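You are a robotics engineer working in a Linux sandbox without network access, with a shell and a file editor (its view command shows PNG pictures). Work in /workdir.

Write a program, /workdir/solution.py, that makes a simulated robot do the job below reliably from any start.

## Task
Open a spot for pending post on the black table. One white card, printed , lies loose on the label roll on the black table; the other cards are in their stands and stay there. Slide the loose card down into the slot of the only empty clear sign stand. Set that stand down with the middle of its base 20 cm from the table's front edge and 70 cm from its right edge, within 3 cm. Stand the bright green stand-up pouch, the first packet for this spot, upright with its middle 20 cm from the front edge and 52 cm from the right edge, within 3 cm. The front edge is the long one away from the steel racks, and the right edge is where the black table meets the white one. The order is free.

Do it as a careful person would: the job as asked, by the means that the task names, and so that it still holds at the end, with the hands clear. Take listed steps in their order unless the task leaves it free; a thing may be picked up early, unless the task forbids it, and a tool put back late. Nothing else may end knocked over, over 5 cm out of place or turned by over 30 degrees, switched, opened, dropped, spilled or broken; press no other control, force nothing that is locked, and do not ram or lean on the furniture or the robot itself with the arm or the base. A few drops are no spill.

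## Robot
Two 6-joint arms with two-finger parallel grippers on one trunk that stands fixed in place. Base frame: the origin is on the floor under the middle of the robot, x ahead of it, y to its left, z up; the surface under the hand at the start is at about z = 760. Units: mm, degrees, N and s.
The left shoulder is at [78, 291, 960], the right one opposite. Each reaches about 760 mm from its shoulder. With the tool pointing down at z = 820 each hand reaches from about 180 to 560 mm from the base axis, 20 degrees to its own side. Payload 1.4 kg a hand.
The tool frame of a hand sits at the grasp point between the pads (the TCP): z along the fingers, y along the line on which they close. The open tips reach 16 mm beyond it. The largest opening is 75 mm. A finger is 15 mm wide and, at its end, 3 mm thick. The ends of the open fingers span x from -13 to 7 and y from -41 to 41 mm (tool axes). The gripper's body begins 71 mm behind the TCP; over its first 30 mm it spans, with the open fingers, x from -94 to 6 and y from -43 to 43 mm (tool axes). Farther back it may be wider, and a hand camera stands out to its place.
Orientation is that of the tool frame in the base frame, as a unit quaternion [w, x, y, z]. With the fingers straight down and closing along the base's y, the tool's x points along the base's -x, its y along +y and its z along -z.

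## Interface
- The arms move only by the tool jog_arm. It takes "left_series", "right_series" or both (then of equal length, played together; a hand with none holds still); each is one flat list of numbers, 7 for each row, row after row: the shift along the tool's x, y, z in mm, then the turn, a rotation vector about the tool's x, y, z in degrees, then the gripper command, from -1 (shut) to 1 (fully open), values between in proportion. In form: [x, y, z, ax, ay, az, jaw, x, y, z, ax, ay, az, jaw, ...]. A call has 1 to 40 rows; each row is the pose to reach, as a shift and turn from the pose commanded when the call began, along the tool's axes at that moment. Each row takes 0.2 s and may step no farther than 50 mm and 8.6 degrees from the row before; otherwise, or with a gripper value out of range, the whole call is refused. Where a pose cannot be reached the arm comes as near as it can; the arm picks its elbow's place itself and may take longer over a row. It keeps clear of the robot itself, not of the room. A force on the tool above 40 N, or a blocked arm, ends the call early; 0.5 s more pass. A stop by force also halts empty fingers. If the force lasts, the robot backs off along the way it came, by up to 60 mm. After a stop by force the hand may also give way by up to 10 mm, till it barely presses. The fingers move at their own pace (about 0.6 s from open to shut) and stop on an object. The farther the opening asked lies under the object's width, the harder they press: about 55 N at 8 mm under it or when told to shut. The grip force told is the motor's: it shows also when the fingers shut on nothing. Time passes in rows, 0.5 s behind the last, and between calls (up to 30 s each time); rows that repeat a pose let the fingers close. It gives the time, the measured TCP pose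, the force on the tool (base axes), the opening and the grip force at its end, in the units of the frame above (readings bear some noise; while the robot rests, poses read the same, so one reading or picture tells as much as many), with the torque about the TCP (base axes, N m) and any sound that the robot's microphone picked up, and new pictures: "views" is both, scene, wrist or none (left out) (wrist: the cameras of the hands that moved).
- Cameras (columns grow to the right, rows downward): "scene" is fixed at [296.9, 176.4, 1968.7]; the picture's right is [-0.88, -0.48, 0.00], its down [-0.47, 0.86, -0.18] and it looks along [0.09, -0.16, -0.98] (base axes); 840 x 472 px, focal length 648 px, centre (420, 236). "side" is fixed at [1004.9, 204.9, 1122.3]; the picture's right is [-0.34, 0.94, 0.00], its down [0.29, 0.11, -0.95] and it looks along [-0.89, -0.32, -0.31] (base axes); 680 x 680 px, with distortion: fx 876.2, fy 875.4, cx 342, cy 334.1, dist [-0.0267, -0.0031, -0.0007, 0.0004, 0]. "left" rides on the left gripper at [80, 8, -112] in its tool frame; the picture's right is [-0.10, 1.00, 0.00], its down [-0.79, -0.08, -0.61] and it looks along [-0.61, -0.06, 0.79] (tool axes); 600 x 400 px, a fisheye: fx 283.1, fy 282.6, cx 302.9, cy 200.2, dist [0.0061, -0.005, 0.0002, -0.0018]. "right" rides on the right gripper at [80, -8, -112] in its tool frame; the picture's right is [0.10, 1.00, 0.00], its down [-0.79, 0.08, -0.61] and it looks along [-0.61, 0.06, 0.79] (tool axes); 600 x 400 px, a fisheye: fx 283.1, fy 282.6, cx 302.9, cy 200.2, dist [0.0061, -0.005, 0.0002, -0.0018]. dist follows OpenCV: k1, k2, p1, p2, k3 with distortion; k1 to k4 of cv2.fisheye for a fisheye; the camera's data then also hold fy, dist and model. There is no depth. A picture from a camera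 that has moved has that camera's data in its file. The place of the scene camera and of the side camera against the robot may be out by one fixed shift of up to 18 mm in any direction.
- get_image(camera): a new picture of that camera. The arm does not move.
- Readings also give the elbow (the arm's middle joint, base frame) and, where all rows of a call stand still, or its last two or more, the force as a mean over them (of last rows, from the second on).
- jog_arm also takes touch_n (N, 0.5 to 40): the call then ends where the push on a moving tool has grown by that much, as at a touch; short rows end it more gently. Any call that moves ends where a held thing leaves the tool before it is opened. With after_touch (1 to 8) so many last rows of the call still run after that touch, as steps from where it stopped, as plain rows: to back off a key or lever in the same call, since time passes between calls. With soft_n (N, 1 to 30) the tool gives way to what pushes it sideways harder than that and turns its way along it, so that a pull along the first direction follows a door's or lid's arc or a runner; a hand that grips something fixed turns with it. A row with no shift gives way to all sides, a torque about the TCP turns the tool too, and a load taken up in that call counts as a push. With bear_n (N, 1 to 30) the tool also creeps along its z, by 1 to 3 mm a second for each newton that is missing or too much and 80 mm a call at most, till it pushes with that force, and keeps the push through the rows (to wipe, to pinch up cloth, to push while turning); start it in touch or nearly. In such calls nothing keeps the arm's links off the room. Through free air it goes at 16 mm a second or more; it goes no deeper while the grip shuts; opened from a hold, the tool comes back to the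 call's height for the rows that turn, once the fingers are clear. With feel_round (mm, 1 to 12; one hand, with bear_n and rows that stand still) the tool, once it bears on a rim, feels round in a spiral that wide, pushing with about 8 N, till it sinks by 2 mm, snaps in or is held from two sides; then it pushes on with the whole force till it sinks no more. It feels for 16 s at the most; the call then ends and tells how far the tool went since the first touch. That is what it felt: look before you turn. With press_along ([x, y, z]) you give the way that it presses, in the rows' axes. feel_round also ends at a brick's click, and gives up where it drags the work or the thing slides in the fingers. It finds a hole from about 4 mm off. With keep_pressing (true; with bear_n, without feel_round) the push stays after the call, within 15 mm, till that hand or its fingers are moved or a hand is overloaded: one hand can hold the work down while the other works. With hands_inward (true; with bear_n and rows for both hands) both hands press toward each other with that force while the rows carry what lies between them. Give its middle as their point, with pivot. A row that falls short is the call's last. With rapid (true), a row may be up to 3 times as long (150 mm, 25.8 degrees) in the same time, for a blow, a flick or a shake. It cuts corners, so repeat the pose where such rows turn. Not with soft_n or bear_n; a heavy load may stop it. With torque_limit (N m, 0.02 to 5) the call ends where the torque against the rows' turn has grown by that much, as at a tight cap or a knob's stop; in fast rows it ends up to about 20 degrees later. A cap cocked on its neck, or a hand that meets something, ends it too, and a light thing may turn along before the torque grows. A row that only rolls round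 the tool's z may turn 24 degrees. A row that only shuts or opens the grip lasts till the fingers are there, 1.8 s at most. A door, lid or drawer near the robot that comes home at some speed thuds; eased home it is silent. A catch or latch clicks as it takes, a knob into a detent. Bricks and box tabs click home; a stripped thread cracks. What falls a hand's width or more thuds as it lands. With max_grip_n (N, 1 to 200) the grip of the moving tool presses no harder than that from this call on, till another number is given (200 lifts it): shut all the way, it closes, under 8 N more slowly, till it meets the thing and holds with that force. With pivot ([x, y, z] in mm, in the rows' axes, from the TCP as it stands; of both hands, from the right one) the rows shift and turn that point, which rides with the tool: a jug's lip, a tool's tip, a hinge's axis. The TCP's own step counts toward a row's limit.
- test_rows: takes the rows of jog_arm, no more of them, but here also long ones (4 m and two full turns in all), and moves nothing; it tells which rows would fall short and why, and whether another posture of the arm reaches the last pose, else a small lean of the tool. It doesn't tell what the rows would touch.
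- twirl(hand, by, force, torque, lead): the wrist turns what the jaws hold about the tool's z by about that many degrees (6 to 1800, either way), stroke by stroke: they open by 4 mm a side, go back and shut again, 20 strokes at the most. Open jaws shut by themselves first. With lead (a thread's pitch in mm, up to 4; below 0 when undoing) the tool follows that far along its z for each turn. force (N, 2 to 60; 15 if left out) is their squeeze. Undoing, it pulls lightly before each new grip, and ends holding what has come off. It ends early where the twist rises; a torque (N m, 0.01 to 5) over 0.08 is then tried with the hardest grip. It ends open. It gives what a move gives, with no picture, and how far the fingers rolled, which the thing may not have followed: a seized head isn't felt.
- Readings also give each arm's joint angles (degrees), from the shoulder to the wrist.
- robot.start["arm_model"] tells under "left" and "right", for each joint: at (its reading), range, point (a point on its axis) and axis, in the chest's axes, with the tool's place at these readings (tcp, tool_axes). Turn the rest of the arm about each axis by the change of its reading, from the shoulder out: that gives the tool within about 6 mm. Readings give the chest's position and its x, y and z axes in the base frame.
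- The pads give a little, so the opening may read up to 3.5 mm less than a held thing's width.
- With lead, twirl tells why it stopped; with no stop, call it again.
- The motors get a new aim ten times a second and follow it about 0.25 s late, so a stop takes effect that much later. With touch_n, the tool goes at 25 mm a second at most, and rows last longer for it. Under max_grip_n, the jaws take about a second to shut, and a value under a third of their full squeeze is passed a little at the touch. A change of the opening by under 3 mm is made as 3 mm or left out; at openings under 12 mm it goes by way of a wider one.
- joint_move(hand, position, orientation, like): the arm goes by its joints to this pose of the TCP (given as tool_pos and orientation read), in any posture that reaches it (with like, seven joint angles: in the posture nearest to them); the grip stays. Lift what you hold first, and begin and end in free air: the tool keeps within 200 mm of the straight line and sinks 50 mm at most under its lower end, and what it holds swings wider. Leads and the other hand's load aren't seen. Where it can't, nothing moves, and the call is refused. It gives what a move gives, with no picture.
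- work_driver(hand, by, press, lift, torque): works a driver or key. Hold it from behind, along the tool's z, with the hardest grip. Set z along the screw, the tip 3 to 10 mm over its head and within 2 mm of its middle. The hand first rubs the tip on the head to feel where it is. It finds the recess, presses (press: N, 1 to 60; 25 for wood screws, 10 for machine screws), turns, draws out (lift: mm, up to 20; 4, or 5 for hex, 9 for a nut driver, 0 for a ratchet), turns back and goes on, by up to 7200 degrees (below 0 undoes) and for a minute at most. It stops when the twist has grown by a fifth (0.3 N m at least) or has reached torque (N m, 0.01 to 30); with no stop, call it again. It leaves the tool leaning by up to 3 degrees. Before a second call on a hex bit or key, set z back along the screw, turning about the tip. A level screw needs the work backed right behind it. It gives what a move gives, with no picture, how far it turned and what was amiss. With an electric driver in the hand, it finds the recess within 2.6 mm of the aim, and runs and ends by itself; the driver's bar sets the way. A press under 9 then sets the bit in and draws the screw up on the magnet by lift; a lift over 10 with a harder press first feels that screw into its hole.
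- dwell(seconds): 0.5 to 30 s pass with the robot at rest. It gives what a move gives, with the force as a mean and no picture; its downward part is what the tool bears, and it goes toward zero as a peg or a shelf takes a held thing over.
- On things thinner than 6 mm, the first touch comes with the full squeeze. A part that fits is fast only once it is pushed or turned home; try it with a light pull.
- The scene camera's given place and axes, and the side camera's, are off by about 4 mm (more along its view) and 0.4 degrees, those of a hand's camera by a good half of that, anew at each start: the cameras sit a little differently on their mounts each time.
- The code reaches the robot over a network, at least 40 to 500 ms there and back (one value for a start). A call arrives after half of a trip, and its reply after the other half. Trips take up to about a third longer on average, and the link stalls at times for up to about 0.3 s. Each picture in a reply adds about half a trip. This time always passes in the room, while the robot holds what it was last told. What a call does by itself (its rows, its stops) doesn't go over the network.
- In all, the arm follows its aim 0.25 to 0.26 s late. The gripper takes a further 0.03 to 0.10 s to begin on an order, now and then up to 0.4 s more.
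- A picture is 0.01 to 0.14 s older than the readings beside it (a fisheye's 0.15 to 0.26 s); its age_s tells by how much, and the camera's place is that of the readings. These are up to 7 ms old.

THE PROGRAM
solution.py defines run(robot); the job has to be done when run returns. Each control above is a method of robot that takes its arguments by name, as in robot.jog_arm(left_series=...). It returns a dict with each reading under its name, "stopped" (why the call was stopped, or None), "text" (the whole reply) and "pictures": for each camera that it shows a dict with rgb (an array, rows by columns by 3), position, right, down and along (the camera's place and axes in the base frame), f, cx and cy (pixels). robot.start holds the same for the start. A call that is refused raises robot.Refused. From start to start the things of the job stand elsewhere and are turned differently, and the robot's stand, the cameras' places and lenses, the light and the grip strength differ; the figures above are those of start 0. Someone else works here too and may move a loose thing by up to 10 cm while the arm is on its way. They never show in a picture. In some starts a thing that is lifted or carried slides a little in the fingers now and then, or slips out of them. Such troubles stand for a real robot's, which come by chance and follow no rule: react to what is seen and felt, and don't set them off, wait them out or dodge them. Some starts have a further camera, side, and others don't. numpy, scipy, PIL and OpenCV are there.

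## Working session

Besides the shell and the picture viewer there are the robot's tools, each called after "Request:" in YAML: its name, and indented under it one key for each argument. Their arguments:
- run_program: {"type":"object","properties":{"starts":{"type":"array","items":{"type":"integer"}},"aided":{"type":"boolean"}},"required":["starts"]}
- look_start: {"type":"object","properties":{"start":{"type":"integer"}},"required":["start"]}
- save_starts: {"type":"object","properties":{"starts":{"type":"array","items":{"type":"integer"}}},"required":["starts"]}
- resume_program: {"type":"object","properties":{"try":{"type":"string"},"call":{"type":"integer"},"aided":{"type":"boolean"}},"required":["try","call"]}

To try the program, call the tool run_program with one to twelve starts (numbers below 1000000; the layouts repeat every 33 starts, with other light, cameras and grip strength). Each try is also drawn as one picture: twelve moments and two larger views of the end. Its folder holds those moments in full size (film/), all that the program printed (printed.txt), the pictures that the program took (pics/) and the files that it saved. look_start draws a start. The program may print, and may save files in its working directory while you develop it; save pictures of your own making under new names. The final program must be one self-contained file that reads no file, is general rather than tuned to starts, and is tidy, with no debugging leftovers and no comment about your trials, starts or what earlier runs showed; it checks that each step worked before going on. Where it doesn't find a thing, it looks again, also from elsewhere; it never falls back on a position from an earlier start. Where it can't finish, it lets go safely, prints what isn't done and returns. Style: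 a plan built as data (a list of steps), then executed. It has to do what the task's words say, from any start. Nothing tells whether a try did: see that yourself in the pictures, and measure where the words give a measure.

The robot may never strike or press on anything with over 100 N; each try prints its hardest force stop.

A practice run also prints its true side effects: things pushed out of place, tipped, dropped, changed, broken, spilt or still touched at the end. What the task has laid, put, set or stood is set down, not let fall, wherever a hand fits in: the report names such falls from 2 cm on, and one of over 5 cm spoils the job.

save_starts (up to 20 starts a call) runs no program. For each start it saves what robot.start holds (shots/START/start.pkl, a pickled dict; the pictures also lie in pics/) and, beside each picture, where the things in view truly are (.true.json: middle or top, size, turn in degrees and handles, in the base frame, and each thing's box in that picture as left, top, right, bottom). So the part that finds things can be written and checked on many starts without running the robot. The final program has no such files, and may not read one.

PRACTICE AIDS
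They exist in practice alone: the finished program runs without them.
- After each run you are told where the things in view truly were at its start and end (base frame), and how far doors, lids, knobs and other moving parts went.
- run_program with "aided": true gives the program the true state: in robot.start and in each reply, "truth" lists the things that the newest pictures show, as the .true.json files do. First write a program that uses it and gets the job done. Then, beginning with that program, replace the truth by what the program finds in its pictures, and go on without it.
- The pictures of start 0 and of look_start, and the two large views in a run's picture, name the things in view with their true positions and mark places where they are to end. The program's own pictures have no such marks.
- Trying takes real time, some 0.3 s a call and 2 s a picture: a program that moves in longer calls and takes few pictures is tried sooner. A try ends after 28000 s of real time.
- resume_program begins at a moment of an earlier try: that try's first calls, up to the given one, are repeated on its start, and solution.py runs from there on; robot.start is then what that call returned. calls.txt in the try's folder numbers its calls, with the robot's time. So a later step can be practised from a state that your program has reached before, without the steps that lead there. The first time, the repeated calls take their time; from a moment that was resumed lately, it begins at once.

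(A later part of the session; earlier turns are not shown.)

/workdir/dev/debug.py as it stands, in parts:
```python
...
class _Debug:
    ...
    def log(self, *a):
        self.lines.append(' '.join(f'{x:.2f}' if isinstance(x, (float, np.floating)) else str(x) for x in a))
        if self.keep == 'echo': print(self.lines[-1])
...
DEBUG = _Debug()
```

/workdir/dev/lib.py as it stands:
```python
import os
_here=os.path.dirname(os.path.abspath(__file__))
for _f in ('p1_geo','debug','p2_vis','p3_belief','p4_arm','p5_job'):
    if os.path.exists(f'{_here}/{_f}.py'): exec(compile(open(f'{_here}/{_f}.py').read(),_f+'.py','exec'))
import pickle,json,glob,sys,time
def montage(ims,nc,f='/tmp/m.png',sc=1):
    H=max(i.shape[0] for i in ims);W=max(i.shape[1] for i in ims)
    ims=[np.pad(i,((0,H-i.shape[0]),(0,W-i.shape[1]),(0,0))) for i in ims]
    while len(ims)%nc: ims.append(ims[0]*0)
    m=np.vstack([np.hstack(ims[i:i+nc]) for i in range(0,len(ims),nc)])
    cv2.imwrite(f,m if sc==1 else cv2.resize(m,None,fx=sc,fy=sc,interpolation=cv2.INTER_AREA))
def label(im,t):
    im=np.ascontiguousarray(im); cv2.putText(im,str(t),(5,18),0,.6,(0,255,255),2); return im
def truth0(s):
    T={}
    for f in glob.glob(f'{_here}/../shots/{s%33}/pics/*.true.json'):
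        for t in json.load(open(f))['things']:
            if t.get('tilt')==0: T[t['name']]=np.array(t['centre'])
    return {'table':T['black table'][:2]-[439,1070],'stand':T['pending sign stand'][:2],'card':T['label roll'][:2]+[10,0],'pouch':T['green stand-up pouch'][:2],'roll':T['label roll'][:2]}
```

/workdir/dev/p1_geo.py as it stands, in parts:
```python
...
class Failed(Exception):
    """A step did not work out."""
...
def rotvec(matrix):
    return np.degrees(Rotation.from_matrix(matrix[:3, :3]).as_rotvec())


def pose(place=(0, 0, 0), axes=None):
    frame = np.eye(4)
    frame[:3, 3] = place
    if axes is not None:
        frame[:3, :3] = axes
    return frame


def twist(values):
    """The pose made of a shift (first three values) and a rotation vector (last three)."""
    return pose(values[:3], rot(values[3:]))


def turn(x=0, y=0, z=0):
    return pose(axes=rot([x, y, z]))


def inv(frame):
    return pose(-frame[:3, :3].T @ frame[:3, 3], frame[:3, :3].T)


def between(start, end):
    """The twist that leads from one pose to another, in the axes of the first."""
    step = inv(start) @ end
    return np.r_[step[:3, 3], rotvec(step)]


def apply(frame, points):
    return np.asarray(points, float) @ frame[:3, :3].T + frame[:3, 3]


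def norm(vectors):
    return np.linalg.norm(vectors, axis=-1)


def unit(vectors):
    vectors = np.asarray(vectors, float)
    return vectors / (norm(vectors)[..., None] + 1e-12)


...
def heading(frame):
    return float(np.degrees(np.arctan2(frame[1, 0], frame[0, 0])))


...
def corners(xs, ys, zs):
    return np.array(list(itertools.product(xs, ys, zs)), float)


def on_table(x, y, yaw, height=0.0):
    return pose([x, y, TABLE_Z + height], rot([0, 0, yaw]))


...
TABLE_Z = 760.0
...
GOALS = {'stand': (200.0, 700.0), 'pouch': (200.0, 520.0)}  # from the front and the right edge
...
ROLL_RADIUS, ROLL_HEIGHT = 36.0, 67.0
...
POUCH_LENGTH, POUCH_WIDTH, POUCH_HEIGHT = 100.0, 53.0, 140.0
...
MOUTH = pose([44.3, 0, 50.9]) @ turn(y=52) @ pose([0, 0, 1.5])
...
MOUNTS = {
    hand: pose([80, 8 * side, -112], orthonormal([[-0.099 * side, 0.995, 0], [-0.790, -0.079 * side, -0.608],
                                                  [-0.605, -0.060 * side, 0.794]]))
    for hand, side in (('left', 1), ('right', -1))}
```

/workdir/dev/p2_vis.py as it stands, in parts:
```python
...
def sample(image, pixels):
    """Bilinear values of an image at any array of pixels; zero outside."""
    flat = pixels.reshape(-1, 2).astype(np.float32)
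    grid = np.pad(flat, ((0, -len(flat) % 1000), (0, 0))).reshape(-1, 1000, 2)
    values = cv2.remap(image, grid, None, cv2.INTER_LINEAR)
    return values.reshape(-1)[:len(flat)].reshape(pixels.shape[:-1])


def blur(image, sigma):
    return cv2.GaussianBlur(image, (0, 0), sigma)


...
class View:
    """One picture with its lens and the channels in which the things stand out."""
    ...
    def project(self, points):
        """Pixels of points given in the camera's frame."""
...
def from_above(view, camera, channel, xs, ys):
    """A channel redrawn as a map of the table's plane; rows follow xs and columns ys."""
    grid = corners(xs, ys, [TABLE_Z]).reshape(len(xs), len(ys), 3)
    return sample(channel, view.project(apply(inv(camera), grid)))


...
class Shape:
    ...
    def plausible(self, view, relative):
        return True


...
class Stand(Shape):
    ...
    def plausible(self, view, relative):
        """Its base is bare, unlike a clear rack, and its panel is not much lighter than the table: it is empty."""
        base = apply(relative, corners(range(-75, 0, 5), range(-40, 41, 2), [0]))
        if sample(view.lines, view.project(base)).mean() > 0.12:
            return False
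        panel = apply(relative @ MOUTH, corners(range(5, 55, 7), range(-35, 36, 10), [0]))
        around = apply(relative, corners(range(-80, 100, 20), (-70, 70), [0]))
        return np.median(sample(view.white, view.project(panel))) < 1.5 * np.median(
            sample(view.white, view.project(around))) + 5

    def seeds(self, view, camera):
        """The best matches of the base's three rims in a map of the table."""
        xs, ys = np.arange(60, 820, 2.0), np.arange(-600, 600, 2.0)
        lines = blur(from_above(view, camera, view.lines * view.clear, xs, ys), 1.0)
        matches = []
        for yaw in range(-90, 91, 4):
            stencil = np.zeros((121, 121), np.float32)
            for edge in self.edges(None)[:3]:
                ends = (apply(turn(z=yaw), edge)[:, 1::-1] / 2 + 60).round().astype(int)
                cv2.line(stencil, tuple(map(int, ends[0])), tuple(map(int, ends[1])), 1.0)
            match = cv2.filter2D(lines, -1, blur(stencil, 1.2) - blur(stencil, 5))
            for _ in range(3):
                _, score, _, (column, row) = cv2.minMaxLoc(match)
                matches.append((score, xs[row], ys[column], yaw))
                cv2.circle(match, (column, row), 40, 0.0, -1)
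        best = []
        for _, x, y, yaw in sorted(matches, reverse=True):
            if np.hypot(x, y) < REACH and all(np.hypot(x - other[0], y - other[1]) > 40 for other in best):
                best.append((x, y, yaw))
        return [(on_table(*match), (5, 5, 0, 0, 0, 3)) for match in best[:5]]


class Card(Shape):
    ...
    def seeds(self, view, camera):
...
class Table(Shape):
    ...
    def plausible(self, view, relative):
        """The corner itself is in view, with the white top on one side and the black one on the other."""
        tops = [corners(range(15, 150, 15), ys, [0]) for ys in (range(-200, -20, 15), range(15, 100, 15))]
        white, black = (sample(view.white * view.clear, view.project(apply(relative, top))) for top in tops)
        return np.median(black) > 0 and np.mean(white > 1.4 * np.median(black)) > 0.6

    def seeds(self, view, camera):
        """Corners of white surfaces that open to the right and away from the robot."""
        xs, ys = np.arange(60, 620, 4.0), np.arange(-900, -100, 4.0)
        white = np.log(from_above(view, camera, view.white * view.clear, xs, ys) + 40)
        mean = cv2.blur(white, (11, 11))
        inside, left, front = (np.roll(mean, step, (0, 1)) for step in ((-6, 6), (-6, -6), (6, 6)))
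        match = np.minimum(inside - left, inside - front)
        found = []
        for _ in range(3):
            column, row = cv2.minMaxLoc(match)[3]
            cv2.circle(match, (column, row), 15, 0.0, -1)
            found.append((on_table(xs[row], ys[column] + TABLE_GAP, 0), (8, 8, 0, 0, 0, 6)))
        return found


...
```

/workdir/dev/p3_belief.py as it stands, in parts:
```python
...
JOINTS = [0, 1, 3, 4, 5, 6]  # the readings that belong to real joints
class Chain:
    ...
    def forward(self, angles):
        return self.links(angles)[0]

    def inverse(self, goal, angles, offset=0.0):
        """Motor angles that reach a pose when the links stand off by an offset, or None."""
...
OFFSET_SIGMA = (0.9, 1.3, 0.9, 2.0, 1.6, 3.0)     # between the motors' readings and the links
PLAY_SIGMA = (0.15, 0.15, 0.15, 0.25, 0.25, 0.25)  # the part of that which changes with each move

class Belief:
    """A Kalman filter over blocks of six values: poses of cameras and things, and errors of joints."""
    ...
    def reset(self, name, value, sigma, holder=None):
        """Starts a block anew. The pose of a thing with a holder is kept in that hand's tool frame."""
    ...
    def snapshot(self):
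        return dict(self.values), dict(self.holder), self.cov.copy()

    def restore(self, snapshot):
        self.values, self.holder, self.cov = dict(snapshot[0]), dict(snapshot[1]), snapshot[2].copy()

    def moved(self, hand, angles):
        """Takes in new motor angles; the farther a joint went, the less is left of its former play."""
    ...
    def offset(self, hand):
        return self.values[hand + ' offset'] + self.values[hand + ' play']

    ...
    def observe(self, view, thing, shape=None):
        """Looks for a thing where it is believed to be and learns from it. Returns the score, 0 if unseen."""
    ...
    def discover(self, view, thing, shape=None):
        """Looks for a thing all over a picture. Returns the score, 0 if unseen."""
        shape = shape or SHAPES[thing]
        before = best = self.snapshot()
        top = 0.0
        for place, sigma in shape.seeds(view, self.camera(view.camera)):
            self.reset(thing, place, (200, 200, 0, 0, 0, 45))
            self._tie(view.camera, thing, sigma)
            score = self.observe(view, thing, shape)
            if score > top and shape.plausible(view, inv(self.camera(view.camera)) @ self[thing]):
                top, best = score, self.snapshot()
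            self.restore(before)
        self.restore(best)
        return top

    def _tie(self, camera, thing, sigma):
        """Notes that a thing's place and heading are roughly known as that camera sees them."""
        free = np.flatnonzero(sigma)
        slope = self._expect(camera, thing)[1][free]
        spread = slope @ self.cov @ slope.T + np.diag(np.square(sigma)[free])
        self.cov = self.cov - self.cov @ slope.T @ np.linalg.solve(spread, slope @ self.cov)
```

```bash
cd /workdir/dev; python3 - <<'E'
s=open('p2_vis.py').read()
a=s.index('        tops = [corners(range(15'); b=s.index('    def seeds', a)
s=s[:a]+'''        tops = [corners(range(15, 110, 10), ys, [0]) for ys in (range(-200, -20, 15), [-20], [12])]
        *whites, black = (sample(view.white * view.clear, view.project(apply(relative, top))) for top in tops)
        return np.median(black) > 0 and all(np.mean(white > 1.3 * np.median(black)) > 0.55 for white in whites)

'''+s[b:]
s=s.replace('''        white = np.log(from_above(view, camera, view.white * view.clear, xs, ys) + 40)
        mean = cv2.blur(white, (11, 11))
''','''        white, seen = (cv2.blur(from_above(view, camera, channel, xs, ys), (11, 11))
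                       for channel in (np.log(view.white) * view.clear, view.clear))
        mean = np.where(seen > 0.7, white / np.maximum(seen, 0.7), np.nan)
''').replace("match = np.minimum(inside - left, inside - front)","match = np.nan_to_num(np.minimum(inside - left, inside - front))")
s=s.replace("corners(range(-75, 0, 5), range(-40, 41, 2), [0]))","corners([*range(-76, 0, 2), *range(105, 135, 2)], range(-40, 41, 2), [0]))")
open('p2_vis.py','w').write(s)
s=open('p3_belief.py').read()
a=s.index('        before = best = self.snapshot()'); b=s.index('    def _tie')
s=s[:a]+'''        before = self.snapshot()
        top, best = 0.0, None
        for place, sigma in shape.seeds(view, self.camera(view.camera)):
            self._suppose(view.camera, thing, place, sigma)
            score = self.observe(view, thing, shape)
            if score > top and shape.plausible(view, inv(self.camera(view.camera)) @ self[thing]):
                top, best = score, self.snapshot()
            self.restore(before)
        self.restore(best or before)
        return top

    def _suppose(self, camera, thing, place, sigma):
        """Starts a thing anew, its place and heading roughly known as that camera sees them."""
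        self.reset(thing, place, (200, 200, 0, 0, 0, 45))
'''+s[s.index('        free = np.flatnonzero(sigma)'):]
s=s.replace("PLAY_SIGMA = (0.15, 0.15, 0.15, 0.25, 0.25, 0.25)","PLAY_SIGMA = (0.1, 0.15, 0.15, 0.25, 0.25, 0.25)")
open('p3_belief.py','w').write(s)
E
cat > p4_arm.py <<'E'
# ---------------------------------------------------------------- moving an arm

FULL_GAP = 75.0
BACKLASH = 0.15  # of the first joint, to either side


def read_pose(reply, hand):
    w, x, y, z = reply[hand + '_orientation']
    return pose(reply[hand + '_tool_pos'], Rotation.from_quat([x, y, z, w]).as_matrix())


class Arm:
    """Sends paths to one arm. Each joint is commanded ahead of its aim by the lag that friction gives it."""

    def __init__(self, robot, belief, hand):
        self.robot, self.belief, self.hand, self.chain = robot, belief, hand, belief.chains[hand]
        self.aim = belief.angles[hand]
        self.command = None
        self.gap = self.asked_gap = robot.start[hand + '_finger_gap']
        self.sense, self.bias = np.zeros(6), np.zeros(6)
        self.band = np.array([0.27, 0.45, 0.35, 0.2, 0.25, 0.25])

    @property
    def angles(self):
        return self.belief.angles[self.hand]

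    @property
    def tool(self):
        return self.belief.tool(self.hand)

    def tool_at(self, angles):
        return self.chain.forward(angles + self.belief.offset(self.hand))

    def solve(self, goal, near=None):
        return self.chain.inverse(goal, self.aim if near is None else near, self.belief.offset(self.hand))

    def straight(self, goals, step=20.0, start=None):
        """Joint angles along straight lines through tool poses, or None if they leave the arm's reach."""
        path = [self.aim if start is None else start]
        here = self.tool_at(path[0])
        for goal in goals:
            way = between(here, goal)
            count = int(max(norm(way[:3]) / step, norm(way[3:]) / min(5.0, step))) + 1
            for share in np.arange(1, count + 1) / count:
                path.append(self.solve(here @ twist(share * way), path[-1]))
                if path[-1] is None:
                    return None
            here = goal
        return path[1:]

    def swing(self, postures):
        """Joint angles along straight lines in joint space."""
        path = [self.aim]
        for posture in postures:
            probes = [self.chain.forward(angles) for angles in np.linspace(path[-1], posture, 9)]
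            ways = np.array([between(a, b) for a, b in zip(probes, probes[1:])])
            rows = max(8 * norm(ways[:, :3]).max() / 32, 8 * norm(ways[:, 3:]).max() / 6,
                       np.abs(posture - path[-1]).max() / 9)
            path.extend(np.linspace(path[-1], posture, int(rows) + 2)[1:])
        return path[1:]

    def line(self, *goals, step=20.0, **options):
        path = self.straight(goals, step)
        if path is None:
            raise Failed(f'the {self.hand} arm cannot reach that far')
        self.follow(path, **options)

    def follow(self, path, gap=None, **options):
        """Plays joint angles, one set a row."""
        if self.command is None:
            self._anchor()
        self.asked_gap = self.asked_gap if gap is None else gap
        for first in range(0, len(path), 40):
            before, sense, rows, base = self.angles, self.sense, [], inv(self.command)
            turning = self.aim
            for angles in path[first:first + 40]:
                change = angles - turning
                moving = (np.abs(change) > 0.04) | (change * sense > 0)
                sense, turning = np.where(moving, np.sign(change), sense), np.where(moving, angles, turning)
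                command = self.chain.forward(angles + self.bias + self.band * sense)
                step = base @ command
                rows += [*step[:3, 3], *rotvec(step), 2 * self.asked_gap / FULL_GAP - 1]
            series = {self.hand + '_series': [round(float(value), 4) for value in rows]}
            reply = self.robot.jog_arm(**series, **options)
            self.aim, self.command, self.sense = angles, command, sense
            self._read(reply)
            DEBUG.log('  ', self.hand[0], 't', reply['t'], 'n', len(rows) // 7, 'at', self.tool[:3, 3].round(1), 'err', (self.tool[:3, 3] - self.tool_at(self.aim)[:3, 3]).round(1), 'dq', self.angles - self.aim, 'F', reply[self.hand + '_contact_force'], 'gap', self.gap, reply[self.hand + '_grip_force'], reply['stopped'] or '', [l for l in reply['text'].split('\n') if 'sound' in l or 'short' in l] or '')  #D
            if reply['stopped'] or np.abs(self.aim - self.angles).max() > 3.5:
                self.aim, self.command = self.angles, None
                raise Failed(f'the {self.hand} arm stopped: {reply["stopped"] or "it fell short of its path"}')
            lag = np.clip(self.aim - self.angles, -0.4, 0.4) * (np.abs(self.angles - before) > 0.25)
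            self.bias = np.clip(self.bias + 0.45 * lag, -0.9, 0.9)
            self.band = np.clip(self.band + 0.25 * lag * sense, 0.05, 0.9)

    def grip(self, gap, **options):
        self.follow([self.aim] * 3, gap=gap, **options)

    def settle(self, goal, point=(0, 0, 0), within=0.8):
        """Trims the joints until a point of the tool frame rests where the goal pose has it."""
        for _ in range(4):
            if norm(apply(self.tool, point) - apply(goal, point)) < within:
                break
            target = self.solve(goal)
            if target is None:
                break
            self.aim = np.where(np.abs(target - self.angles) > 0.04, self.angles, target)
            self.follow(np.linspace(self.aim, target, 4)[1:])

    def _anchor(self):
        """Rows count from the pose last commanded, so make that pose known."""
        self.aim = np.clip(self.angles, self.chain.low, self.chain.high)
        command = self.chain.forward(self.aim)
        x, y, z, w = Rotation.from_matrix(command[:3, :3]).as_quat().tolist()
        self._read(self.robot.joint_move(hand=self.hand, position=command[:3, 3].tolist(), orientation=[w, x, y, z]))
        self.command = command

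    def _read(self, reply):
        """Joint angles from a reply, sharpened by its finer reading of the tool's place."""
        angles = np.array(reply[self.hand + '_joint angles'])[JOINTS]
        tool, points, axes = self.chain.links(angles)
        slope = np.cross(axes, tool[:3, 3] - points).T * np.radians(1)
        miss = reply[self.hand + '_tool_pos'] - tool[:3, 3]
        angles = angles + slope.T @ np.linalg.solve(slope @ slope.T + 5 * np.eye(3), miss)
        angles[0] = np.clip(self.aim[0], angles[0] - BACKLASH, angles[0] + BACKLASH) if abs(
            angles[0] - self.angles[0]) < BACKLASH else angles[0] - BACKLASH * self.sense[0]
        self.gap = reply[self.hand + '_finger_gap']
        self.belief.moved(self.hand, angles)


# ---------------------------------------------------------------- keeping clear of things

def box(xs, ys, zs):
    """A box as its middle and its half sizes."""
    limits = np.array([xs, ys, zs], float)
    return limits.mean(1), np.ptp(limits, axis=1) / 2


BOXES = {
    'stand': [box((-88, 88), (-52, 52), (0, 4)), box((36, 88), (-52, 52), (0, 60))],
    'pouch': [box((-50, 50), (-half, half), (0, top)) for half, top in ((27, 45), (20, 90), (12, 140))],
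    'roll': [box((-36, 36), (-18, 18), (0, 67)), box((-18, 18), (-36, 36), (0, 67)),
             box((-29, 29), (-29, 29), (0, 67))],
    'card': [box((-34, 34), (-45, 45), (-1, 1))],
}


def skin(thing):
    """Points all over a thing, in its own frame."""
    return np.vstack([middle + half * corners(*[np.linspace(-1, 1, int(size // 12) + 2) for size in half])
                      for middle, half in BOXES[thing]])


def distance_to(thing, place, points):
    """Distances of points from a thing; below zero inside it."""
    local = apply(inv(place), points)
    beyond = np.array([np.abs(local - middle) - half for middle, half in BOXES[thing]])
    return (norm(np.maximum(beyond, 0)) + np.minimum(beyond.max(-1), 0)).min(0)


def arm_balls(arm, angles, gap):
    """Middles and radii of balls that cover the hand, its camera and the forearm."""
    tool, joints, axes = arm.chain.links(angles + arm.belief.offset(arm.hand))
    finger = np.array([[-2, 2, 11, 6], [0, 4, -10, 7], [-16, 4, -10, 7], [-2, 8, -35, 10], [-38, 6, -35, 10],
                       [-6, 11, -60, 13], [-44, 11, -60, 13], [-82, 11, -60, 13]]) + [0, gap / 2, 0, 0]
    body = [[x, y, -82, 16] for x in (-8, -44, -80) for y in (-30, 0, 30)]
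    rest = [[-44, 0, -120, 33], [-44, 0, -165, 33], [15, 0, -115, 14], [45, 0, -115, 14], [88, 0, -120, 26]]
    hand = np.vstack([finger, finger * [1, -1, 1, 1], body, rest])
    links = np.vstack([joints[4] + 25 * unit(joints[4] - joints[5]), np.linspace(joints[3], joints[2], 6)])
    return np.vstack([apply(tool, hand[:, :3]), links]), np.r_[hand[:, 3], np.full(len(links), 37.0)]


E
cat > p5_job.py <<'E'
# ---------------------------------------------------------------- the job

FINGERTIP = 16.0
POINTING_DOWN = turn(y=180)
# Tool axes for pinching a sheet whose x runs away from the hand and whose z is its face, camera outermost.
PINCH = {'left': pose(axes=[[0, 0, 1], [1, 0, 0], [0, 1, 0]]), 'right': pose(axes=[[0, 0, 1], [-1, 0, 0], [0, -1, 0]])}
SIDE = {'left': 1, 'right': -1}
OTHER = {'left': 'right', 'right': 'left'}

Grasp = namedtuple('Grasp', 'hand frame gap force')


def back(distance):
    return pose([0, 0, -distance])


def up(distance):
    return pose([0, 0, distance])


def stand_grasps():
    """Pinches of the panel between its rails, best first."""
    for hand in ('left', 'right'):
        for swing in (0, 15, -15, 30, -30):
            frame = MOUTH @ pose([12, 10 * SIDE[hand], -1.5]) @ turn(z=-swing * SIDE[hand]) @ PINCH[hand]
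            yield Grasp(hand, frame, 36.0, 200)


def pouch_grasps():
    """Gentle grips across the pouch just under its seam, best first."""
    for hand in ('right', 'left'):
        for lean in (20, 35, 5, 50, -10, -25):
            for flip in (0, 180):
                yield Grasp(hand, up(POUCH_HEIGHT - 24) @ turn(z=flip) @ turn(y=180 - lean), 66.0, 12)


GRASPS = {'stand': stand_grasps, 'pouch': pouch_grasps}


class Job:
    def __init__(self, robot):
        self.robot = robot
        self.belief = Belief(robot.start)
        self.arms = {hand: Arm(robot, self.belief, hand) for hand in MOUNTS}

    # ---- looking

    def view(self, camera):
        reply = self.robot.get_image(camera=camera)
        DEBUG.truth = reply.get('truth')  #D
        return View(camera, reply['pictures'][camera], self.arms[camera].gap if camera in self.arms else None)

    def find(self, view, thing):
        """Whether a picture shows a thing, where it was or anywhere else."""
        found = (thing in self.belief.values and self.belief.observe(view, thing)) or self.belief.discover(view, thing)
        DEBUG.seen(self, view, thing, found)  #D
        return found > 0

    def goal(self, thing):
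        return apply(self.belief['table'], [*GOALS[thing], 0])

    def miss(self, thing):
        return norm(self.belief[thing][:2, 3] - self.goal(thing)[:2])

    # ---- moving about

    def clearance(self, arm, angles, gap=None, skip=()):
        """The least distance of an arm, and of what it holds, from the other arm, the things and the table."""
        belief = self.belief
        points, radii = arm_balls(arm, angles, arm.gap if gap is None else gap)
        known = [thing for thing in BOXES if thing in belief.values]
        for thing in known:
            if belief.holder[thing] == arm.hand:
                load = apply(arm.tool_at(angles) @ belief.values[thing], skin(thing))
                points, radii = np.vstack([points, load]), np.r_[radii, np.zeros(len(load))]
        other = self.arms[OTHER[arm.hand]]
        middles, sizes = arm_balls(other, other.angles, other.gap)
        distances = [points[:, 2] - TABLE_Z, (norm(points[:, None] - middles) - sizes).min(1) - 10]
        distances += [distance_to(thing, belief[thing], points) for thing in known
                      if thing not in skip and belief.holder[thing] != arm.hand]
        return (np.min(distances, 0) - radii).min()

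    def travel(self, arm, posture, gap=None):
        """Swings an arm to a posture, raising it at the shoulder as far as it takes to pass over things."""
        wide = max(arm.gap, gap or 0)
        need = min(30.0, self.clearance(arm, arm.aim, wide) - 3, self.clearance(arm, posture, wide) - 3)
        raise_by = -np.eye(6)[1]
        for first, last in sorted(itertools.product((0, 10, 20, 32), repeat=2), key=sum):
            stops = [angles + lift * raise_by for angles, lift in ((arm.aim, first), (posture, last)) if lift]
            path = arm.swing([*stops, posture])
            if all(self.clearance(arm, angles, wide) >= need for angles in path):
                arm.follow(path, gap=gap)
                return
        raise Failed(f'no clear way for the {arm.hand} arm')

    def park(self, hand):
        arm = self.arms[hand]
        posture = arm.solve(pose([260, 450 * SIDE[hand], TABLE_Z + 240]) @ POINTING_DOWN, arm.chain.at)
        if np.abs(posture - arm.angles).max() > 4:
            self.travel(arm, posture, gap=FULL_GAP)

    def watch(self, arm, target, eye):
        """Brings a hand's camera as near to a place as it can get, looking at a target past the fingers."""
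        def faults(angles):
            camera = arm.tool_at(angles) @ MOUNTS[arm.hand]
            bearing = unit(apply(inv(camera), target)) - unit([0, -0.42, 1])
            return np.r_[(camera[:3, 3] - eye) / 25, bearing[:2] * [4, 25], (angles - arm.chain.at) / 90,
                         max(0.0, 40 - self.clearance(arm, angles)) / 3]

        starts = [np.array([30, 60, 50, pitch, 90, roll], float) for pitch in (0, 50) for roll in (-80, 0, 80)]
        best = min((least_squares(faults, start, bounds=(arm.chain.low, arm.chain.high), max_nfev=25)
                    for start in starts), key=lambda result: result.cost)
        DEBUG.log('watch', best.x, best.cost, (arm.tool_at(best.x) @ MOUNTS[arm.hand])[:3, 3] - target)  #D
        self.travel(arm, best.x)

    # ---- steps

    def survey(self):
        for hand in self.arms:
            self.park(hand)
        scene, right = self.view('scene'), self.view('right')
        for thing in ('card', 'stand', 'pouch'):
            self.find(scene, thing)
        for thing in ('card', 'pouch'):
            self.belief.observe(right, thing)
        self.find(right, 'table')
        self.belief.observe(scene, 'table')
        x, y, _ = apply(self.belief['card'], [-10, 0, 0])
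        self.belief.reset('roll', on_table(x, y, 0), (2, 2, 0, 0, 0, 0))

    def choose_grasp(self, thing, target):
        """The first grasp that an arm can take and carry to the target with room to spare, else the roomiest."""
        options = []
        for grasp in GRASPS[thing]():
            arm = self.arms[grasp.hand]
            postures = [arm.solve(up(lift) @ place @ grasp.frame @ back(away), arm.chain.at)
                        for place in (self.belief[thing], target) for lift, away in ((-3, -3), (25, 0), (0, 75))]
            if all(posture is not None for posture in postures):
                room = min(self.clearance(arm, posture, grasp.gap, skip=[thing]) for posture in postures)
                options.append((min(room, 10), -len(options), grasp))
                if room >= 10:
                    break
        if not options or max(options)[0] < 0:
            raise Failed(f'no way to grasp the {thing}')
        return max(options)[2]

    def carry_route(self, thing, target):
        """Poses that take a thing round the others just over the table or, failing that, over them."""
        start = self.belief[thing]
        others = [other for other in BOXES if other != thing and other in self.belief.values]
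        ends = np.array([[*place[:2, 3], heading(place)] for place in (start, target)])
        surface = skin(thing)

        def room(spots):
            points = np.array([apply(on_table(*spot, 12), surface) for spot in spots])
            return np.min([distance_to(other, self.belief[other], points).min() for other in others])

        need = min(18.0, room(ends) - 2)
        routes = [ends]
        for axis, line in itertools.product((0, 1), range(-200, 201, 20)):
            bends = ends.copy()
            bends[:, axis] = ends[0, axis] + line
            routes.append(np.array([ends[0], *bends, ends[1]]))
        for route in sorted(routes, key=lambda spots: norm(np.diff(spots[:, :2], axis=0)).sum()):
            if room(np.vstack([np.linspace(a, b, 14) for a, b in zip(route, route[1:])])) >= need:
                return [on_table(*spot, 12) for spot in route]
        return [on_table(*spot, POUCH_HEIGHT + 25 if thing == 'stand' else ROLL_HEIGHT + 25) for spot in ends]

    def place(self, thing):
        belief = self.belief
        x, y, _ = self.goal(thing)
        target = on_table(x, y, heading(belief['table']))
        grasp = self.choose_grasp(thing, target)
        arm = self.arms[grasp.hand]
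        self.travel(arm, arm.solve(belief[thing] @ grasp.frame @ back(70), arm.chain.at), gap=grasp.gap)
        for away in (48, 0):
            if not self.find(self.view(arm.hand), thing):
                raise Failed(f'lost sight of the {thing}')
            arm.line(belief[thing] @ grasp.frame @ back(away), step=12)
        arm.grip(0.0, max_grip_n=grasp.force)
        route = self.carry_route(thing, target)
        held = inv(arm.tool) @ belief[thing]
        belief.reset(thing, held, (3, 3, 2, 2, 2, 3), arm.hand)
        arm.line(route[0] @ inv(held), step=5)
        DEBUG.log('held', belief.observe(self.view(arm.hand), thing), between(held, belief.values[thing]))  #D
        DEBUG.side(self)  #D
        arm.line(*[place @ inv(belief.values[thing]) for place in route])
        DEBUG.log('held', belief.observe(self.view(arm.hand), thing), between(held, belief.values[thing]))  #D
        arm.line(up(-1) @ target @ inv(belief.values[thing]), step=4)
        arm.grip(grasp.gap)
        belief.reset(thing, target, (5, 5, 0, 0, 0, 3))
        arm.line(arm.tool_at(arm.aim) @ back(60), step=15)
        self.find(self.view(arm.hand), thing)
        self.park(arm.hand)
        self.find(self.view('scene'), thing)
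        DEBUG.log('miss', thing, self.miss(thing))  #D

    def take_card(self):
        belief, arm = self.belief, self.arms['left']
        self.find(self.view('scene'), 'card')
        for dip in range(0, 20, 2):
            frame = pose([-23, 41, 1 + 75 * np.sin(np.radians(dip))]) @ turn(z=-10) @ turn(y=dip) @ PINCH['left'] @ back(FINGERTIP)
            if all(arm.solve(up(-3) @ belief['card'] @ frame @ back(away) @ turn(x=-1), np.array([40, 50, 120, -70, 90, -90.])) is not None for away in (0, 25)):
                break
        DEBUG.log('dip', dip)  #D
        self.travel(arm, arm.solve(up(70) @ belief['card'] @ frame @ back(45), np.array([40, 50, 120, -70, 90, -90.])), gap=24)
        self.find(self.view('left'), 'card')
        DEBUG.side(self)  #D
        arm.line(up(30) @ belief['card'] @ frame @ back(25), step=12)
        DEBUG.log('card', belief.observe(self.view('left'), 'card'))
        arm.line(belief['card'] @ frame @ back(22), step=8)
        arm.settle(belief['card'] @ frame @ back(22))
        self.view('left')
        DEBUG.side(self)  #D
        arm.line(belief['card'] @ frame, step=4)
        arm.settle(belief['card'] @ frame)
        self.view('left'); self.view('scene')
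        DEBUG.side(self)  #D
        arm.grip(0.0, max_grip_n=200)
        DEBUG.side(self)  #D
        belief.reset('card', inv(pose([-23, 41, 0]) @ turn(z=-10) @ PINCH['left'] @ back(FINGERTIP)), (2, 2, .5, .5, .5, 3), 'left')
        arm.line(up(40) @ arm.tool, step=8)
        self.view('left'); self.view('scene')
        DEBUG.side(self)  #D
        corner = pose([34, 45, 0])
        at = lambda s, u, n, a: belief['stand'] @ MOUTH @ pose([s, u, n]) @ turn(z=-a) @ inv(corner) @ inv(belief.values['card'])
        self.travel(arm, arm.solve(at(-25, 34, 12, 12)))
        self.find(self.view('left'), 'stand')
        mouth = (belief['stand'] @ MOUTH)[:3, 3]
        self.watch(self.arms['right'], mouth + [-10, 0, 10], mouth + [50, -90, 170])
        self.find(self.view('right'), 'stand'); self.view('scene')
        DEBUG.side(self)  #D
        arm.line(at(-6, 34, 4, 12), step=4)
        self.find(self.view('left'), 'stand'); self.find(self.view('right'), 'stand'); self.view('scene')
        DEBUG.side(self)  #D


def run(robot):
    job = Job(robot)
    job.survey()
    job.place('stand')
    job.place('pouch')
    job.take_card()
E
cat >> debug.py <<'E'
_NAMES = {'stand': 'pending sign stand', 'pouch': 'green stand-up pouch', 'card': 'status card', 'roll': 'label roll', 'table': 'black table'}
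def _true(thing):
    c = [t for t in (DEBUG.truth or []) if t['name'] == _NAMES[thing] and (thing != 'card' or t['centre'][0] < 700)]
    return (c[0]['centre'], c[0]['yaw'], c[0]['tilt']) if c else ''
def _seen(job, view, thing, score):
    b = job.belief
    DEBUG.log('see', view.camera, thing, float(score), *((b[thing][:3, 3].round(1), heading(b[thing])) if thing in b.values else ()), _true(thing))
def _side(job):
    if SIDE_PICTURES:
        DEBUG.truth = job.robot.get_image(camera='side').get('truth'); DEBUG.log('side', *[f'{t} {_true(t)}' for t in ('card', 'stand', 'pouch', 'roll')] if DEBUG.truth else ())
DEBUG.seen, DEBUG.side, DEBUG.truth = _seen, _side, None
SIDE_PICTURES = True
E
cat > tail.py <<'E'
class _Rec:
    def __init__(s, robot): s._r = robot; s.start = robot.start; s.Refused = robot.Refused; s.calls = []
    def __getattr__(s, name):
        def call(**kw):
            try: r = getattr(s._r, name)(**kw)
            except s.Refused as e:
                s.calls.append((name, kw, str(e))); DEBUG.log('REFUSED', name, e); raise
            s.calls.append((name, kw, r))
            if name == 'get_image': DEBUG.log(f'[{len(s.calls)}] {kw["camera"]}')
            return r
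        return call
_run = run
def run(robot):
    import traceback
    rec = _Rec(robot)
    try: _run(rec)
    except Exception: DEBUG.log(traceback.format_exc()); print('CRASH', traceback.format_exc()[-300:])
    open('log.txt', 'w').write('\n'.join(DEBUG.lines) + '\n'); _pickle.dump((robot.start, rec.calls), open('rec.pkl', 'wb'))
E
cat > build.sh <<'E'
#!/bin/bash
cd /workdir/dev
if [ "$1" = final ]; then cat p1_geo.py p2_vis.py p3_belief.py p4_arm.py p5_job.py | grep -v '#D$' > ../solution.py
else cat p1_geo.py debug.py p2_vis.py p3_belief.py p4_arm.py p5_job.py tail.py > ../solution.py; [ "$1" = noside ] && sed -i 's/^SIDE_PICTURES = True/SIDE_PICTURES = False/' ../solution.py; fi
python3 -m py_compile ../solution.py
E
chmod +x build.sh; ./build.sh
cat > pics.py <<'E'
# pics.py RUN ncols scale idx[:cx:cy:w:h] ...   (idx = call number as in log.txt, or a camera name for all)
from lib import *
st,calls=pickle.load(open(f'/workdir/runs/{sys.argv[1]}/rec.pkl','rb')); nc=int(sys.argv[2]); sc=float(sys.argv[3]); ims=[]
args=[]
for a in sys.argv[4:]:
    p=a.split(':')
    args+=[[str(i+1)]+p[1:] for i,c in enumerate(calls) if c[0]=='get_image' and c[1]['camera']==p[0]] if p[0].isalpha() else [p]
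for p in args:
    i,*box=map(int,p); n,kw,r=calls[i-1]; im=r['pictures'][kw['camera']]['rgb'][:,:,::-1].copy()
    if box: im=cv2.getRectSubPix(im,(box[2]+1,box[3]+1),(box[0],box[1]))
    im=(255*(im/255.)**.7).astype(np.uint8); ims.append(label(cv2.resize(im,None,fx=sc,fy=sc,interpolation=cv2.INTER_CUBIC if sc>1 else cv2.INTER_AREA),i))
montage(ims,nc)
E
```

```text
(no output)
```

Request:
run_program:
  starts: [0]
  aided: true

```text
start 0: the program ran to its end; ended at 55 s after 32 calls; force stops 0; side effects: green pouch is still touched; picture: runs/005_start0/film.png
truly, at the start (base frame, mm): status card middle [510.0, -120.0, 828.0], turned 90.0 degrees; pending sign stand slot top [495.0, 58.0, 767.0], turned 90.0 degrees; pending sign stand middle [413.0, 58.0, 786.0], turned 90.0 degrees; black table middle [729.0, 530.0, 380.0], turned -90.0 degrees; green stand-up pouch middle [391.0, -104.0, 830.0], turned -90.0 degrees; label roll middle [500.0, -120.0, 793.0], turned -90.0 degrees
truly, at the end (base frame, mm): status card middle [510.0, -120.0, 828.0], turned 90.0 degrees; pending sign stand slot top [573.0, 167.0, 767.0], turned 92.0 degrees; pending sign stand middle [490.0, 165.0, 786.0], turned 92.0 degrees; black table middle [729.0, 530.0, 380.0], turned -90.0 degrees; green stand-up pouch middle [391.0, -106.0, 828.0]; label roll middle [500.0, -120.0, 793.0], turned -90.0 degrees; small kraft pending parcel middle [605.0, -440.0, 795.0], turned -88.0 degrees; status card middle [788.0, -85.0, 793.0], turned -90.0 degrees
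CRASH roll')] if DEBUG.truth else ())
                                                                                              ~~~~~^^^
  File "solution.py", line 143, in _true
    return (c[0]['centre'], c[0]['yaw'], c[0]['tilt']) if c else ''
                            ~~~~^^^^^^^
KeyError: 'yaw'
```

```bash
cd /workdir; cat $(ls -d runs/* | tail -1)/log.txt | cut -c1-190
```

```text
   l t 4.10 n 11 at [259.6 450.3 998.9] err [-0.4  0.3 -1.1] dq [ 0.25 -0.02  0.33 -0.27  0.6   0.29] F [-1.6, -1.9, -3.2] gap 75.00 0.10  
   r t 8.50 n 11 at [ 258.7 -452.   999.4] err [-1.3 -2.  -0.6] dq [-0.1   0.19  0.03 -0.    0.7   0.18] F [5.2, -2.6, 2.2] gap 75.00 0.00  
[5] scene
[6] right
see scene card 0.82 [ 511.4 -110.6  827.5] 0.01 ([510.0, -120.0, 828.0], 90.0, 0)
see scene stand 0.98 [415.7  67.1 760. ] 0.03 ([413.0, 58.0, 786.0], 90.0, 0)
see scene pouch 0.98 [392.9 -95.4 760. ] -0.93 ([391.0, -104.0, 830.0], -90.0, 0)
see right table 0.85 [ 285.7 -536.4  760. ] -0.30 ([729.0, 530.0, 380.0], -90.0, 0)
   l t 16.50 n 19 at [424.2 107.9 848. ] err [-0.4  1.3 -1.2] dq [-0.12  0.07  0.07  0.16  0.01 -0.22] F [-1.5, 0.5, 3.3] gap 36.00 0.10  
[8] left
see left stand 0.99 [389.8   5.7 760. ] -1.41 ([389.0, 7.0, 786.0], 88.0, 0)
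   l t 20.10 n 6 at [416.1  39.7 833.7] err [-0.7  0.6 -0.5] dq [-0.1  -0.07  0.18 -0.03 -0.26  0.03] F [-2.0, 3.2, -0.2] gap 36.00 0.00  
[10] left
see left stand 0.96 [388.8   4.4 760. ] -1.98 ([389.0, 7.0, 786.0], 88.0, 0)
   l t 22.50 n 4 at [440.   12.7 802.1] err [-0.7  0.4  0.3] dq [-0.03 -0.19  0.07  0.28 -0.16 -0.06] F [-2.4, 3.8, 2.1] gap 36.00 0.10  
   l t 24.00 n 3 at [440.7  11.3 801.4] err [ 0.  -1.1 -0.4] dq [ 0.09  0.16 -0.17 -0.03  0.02  0.24] F [-1.7, 3.1, 2.1] gap 2.40 54.50  
   l t 25.60 n 3 at [437.2  13.5 805.1] err [-3.5  2.2 -8.4] dq [0.11 0.85 0.03 0.53 0.1  0.  ] F [0.9, 0.7, -3.5] gap 2.40 54.90  
[14] left
held 0.99 [-0.06 -0.9   0.24 -0.08  0.1  -0.13]
[15] side
side card ([510.0, -120.0, 828.0], 90.0, 0) stand ([385.0, 9.0, 790.0], 88.0, 2) pouch ([391.0, -104.0, 830.0], -90.0, 0) roll ([500.0, -120.0, 793.0], -90.0, 0)
   l t 30.20 n 11 at [536.8 174.3 810.7] err [-1.4  1.3 -2.6] dq [ 0.05  0.16  0.13  0.19  0.47 -0.1 ] F [-3.6, -0.3, -0.3] gap 2.40 54.90  
[17] left
held 0.00 [-0.06 -0.9   0.24 -0.08  0.1  -0.13]
   l t 32.60 n 4 at [539.3 172.  804.7] err [ 1.  -1.   4.4] dq [-0.14 -0.52 -0.03  0.09 -0.64  0.01] F [-0.8, -0.7, 3.1] gap 2.40 55.30  
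   l t 34.20 n 3 at [538.1 172.4 800.9] err [-0.1 -0.6  0.6] dq [-0.15 -0.05  0.05 -0.07 -0.63 -0.18] F [0.0, -0.5, 2.1] gap 36.40 0.10  
   l t 36.10 n 5 at [509.  203.3 844.2] err [2.8 0.3 3. ] dq [ 0.03 -0.14 -0.09 -0.61  0.34  0.29] F [4.3, -2.0, -2.2] gap 36.40 0.00  
[21] left
see left stand 0.97 [489.8 161.8 760. ] 0.56 ([490.0, 165.0, 786.0], 92.0, 0)
   l t 41.50 n 19 at [ 261.   451.2 1000.6] err [1.2 0.8 1. ] dq [-0.15 -0.08 -0.22 -0.14 -0.28 -0.34] F [1.7, 2.3, 0.6] gap 75.00 0.00  
[23] scene
see scene stand 0.96 [490.3 164.9 760. ] 1.30 ([490.0, 165.0, 786.0], 92.0, 0)
miss stand 5.14
   r t 46.40 n 16 at [ 364.4 -104.5  941. ] err [-1.8  0.6 -0.7] dq [ 0.1  -0.18  0.36 -0.1  -0.28  0.14] F [-1.6, -0.8, 2.0] gap 66.00 0.10  
[25] right
see right pouch 0.98 [ 388.6 -104.5  760. ] 0.08 ([391.0, -104.0, 830.0], -90.0, 0)
   r t 48.40 n 2 at [ 372.  -103.1  923.5] err [-0.5  1.1  2.3] dq [ 0.17 -0.19 -0.27  0.32 -0.04 -0.07] F [0.6, 0.8, 1.7] gap 66.00 0.10  
[27] right
see right pouch 0.95 [ 388.5 -104.2  760. ] 0.18 ([391.0, -104.0, 830.0], -90.0, 0)
   r t 51.00 n 5 at [ 388.4 -103.3  876.8] err [-0.4  0.5  0.7] dq [ 0.17 -0.23  0.19 -0.13  0.21  0.19] F [-1.9, -1.2, 2.3] gap 66.00 0.00  
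   r t 52.60 n 3 at [ 388.1 -104.2  872.3] err [-0.6 -0.5 -3.8] dq [-0.06  0.48  0.17 -0.26 -0.18 -0.31] F [0.7, 1.3, 1.4] gap 51.10 0.10  
   r t 53.90 n 2 at [ 387.6 -104.8  882.6] err [-0.6 -0.6 -1.7] dq [ 0.    0.19  0.11 -0.01  0.1   0.1 ] F [-3.1, -2.3, -1.0] gap 30.10 0.10  
[31] right
held 0.80 [-0.13  1.37 -0.83  0.74 -0.13  1.37]
[32] side
Traceback (most recent call last):
  File "solution.py", line 1144, in run
    try: _run(rec)
         ~~~~^^^^^
  File "solution.py", line 1127, in run
    job.place('pouch')
    ~~~~~~~~~^^^^^^^^^
  File "solution.py", line 1071, in place
    DEBUG.side(self)  #D
    ~~~~~~~~~~^^^^^^
  File "solution.py", line 149, in _side
    DEBUG.truth = job.robot.get_image(camera='side').get('truth'); DEBUG.log('side', *[f'{t} {_true(t)}' for t in ('card', 'stand', 'pouch', 'roll')] if DEBUG.truth else ())
                                                                                              ~~~~~^^^
  File "solution.py", line 143, in _true
    return (c[0]['centre'], c[0]['yaw'], c[0]['tilt']) if c else ''
                            ~~~~^^^^^^^
KeyError: 'yaw'
```

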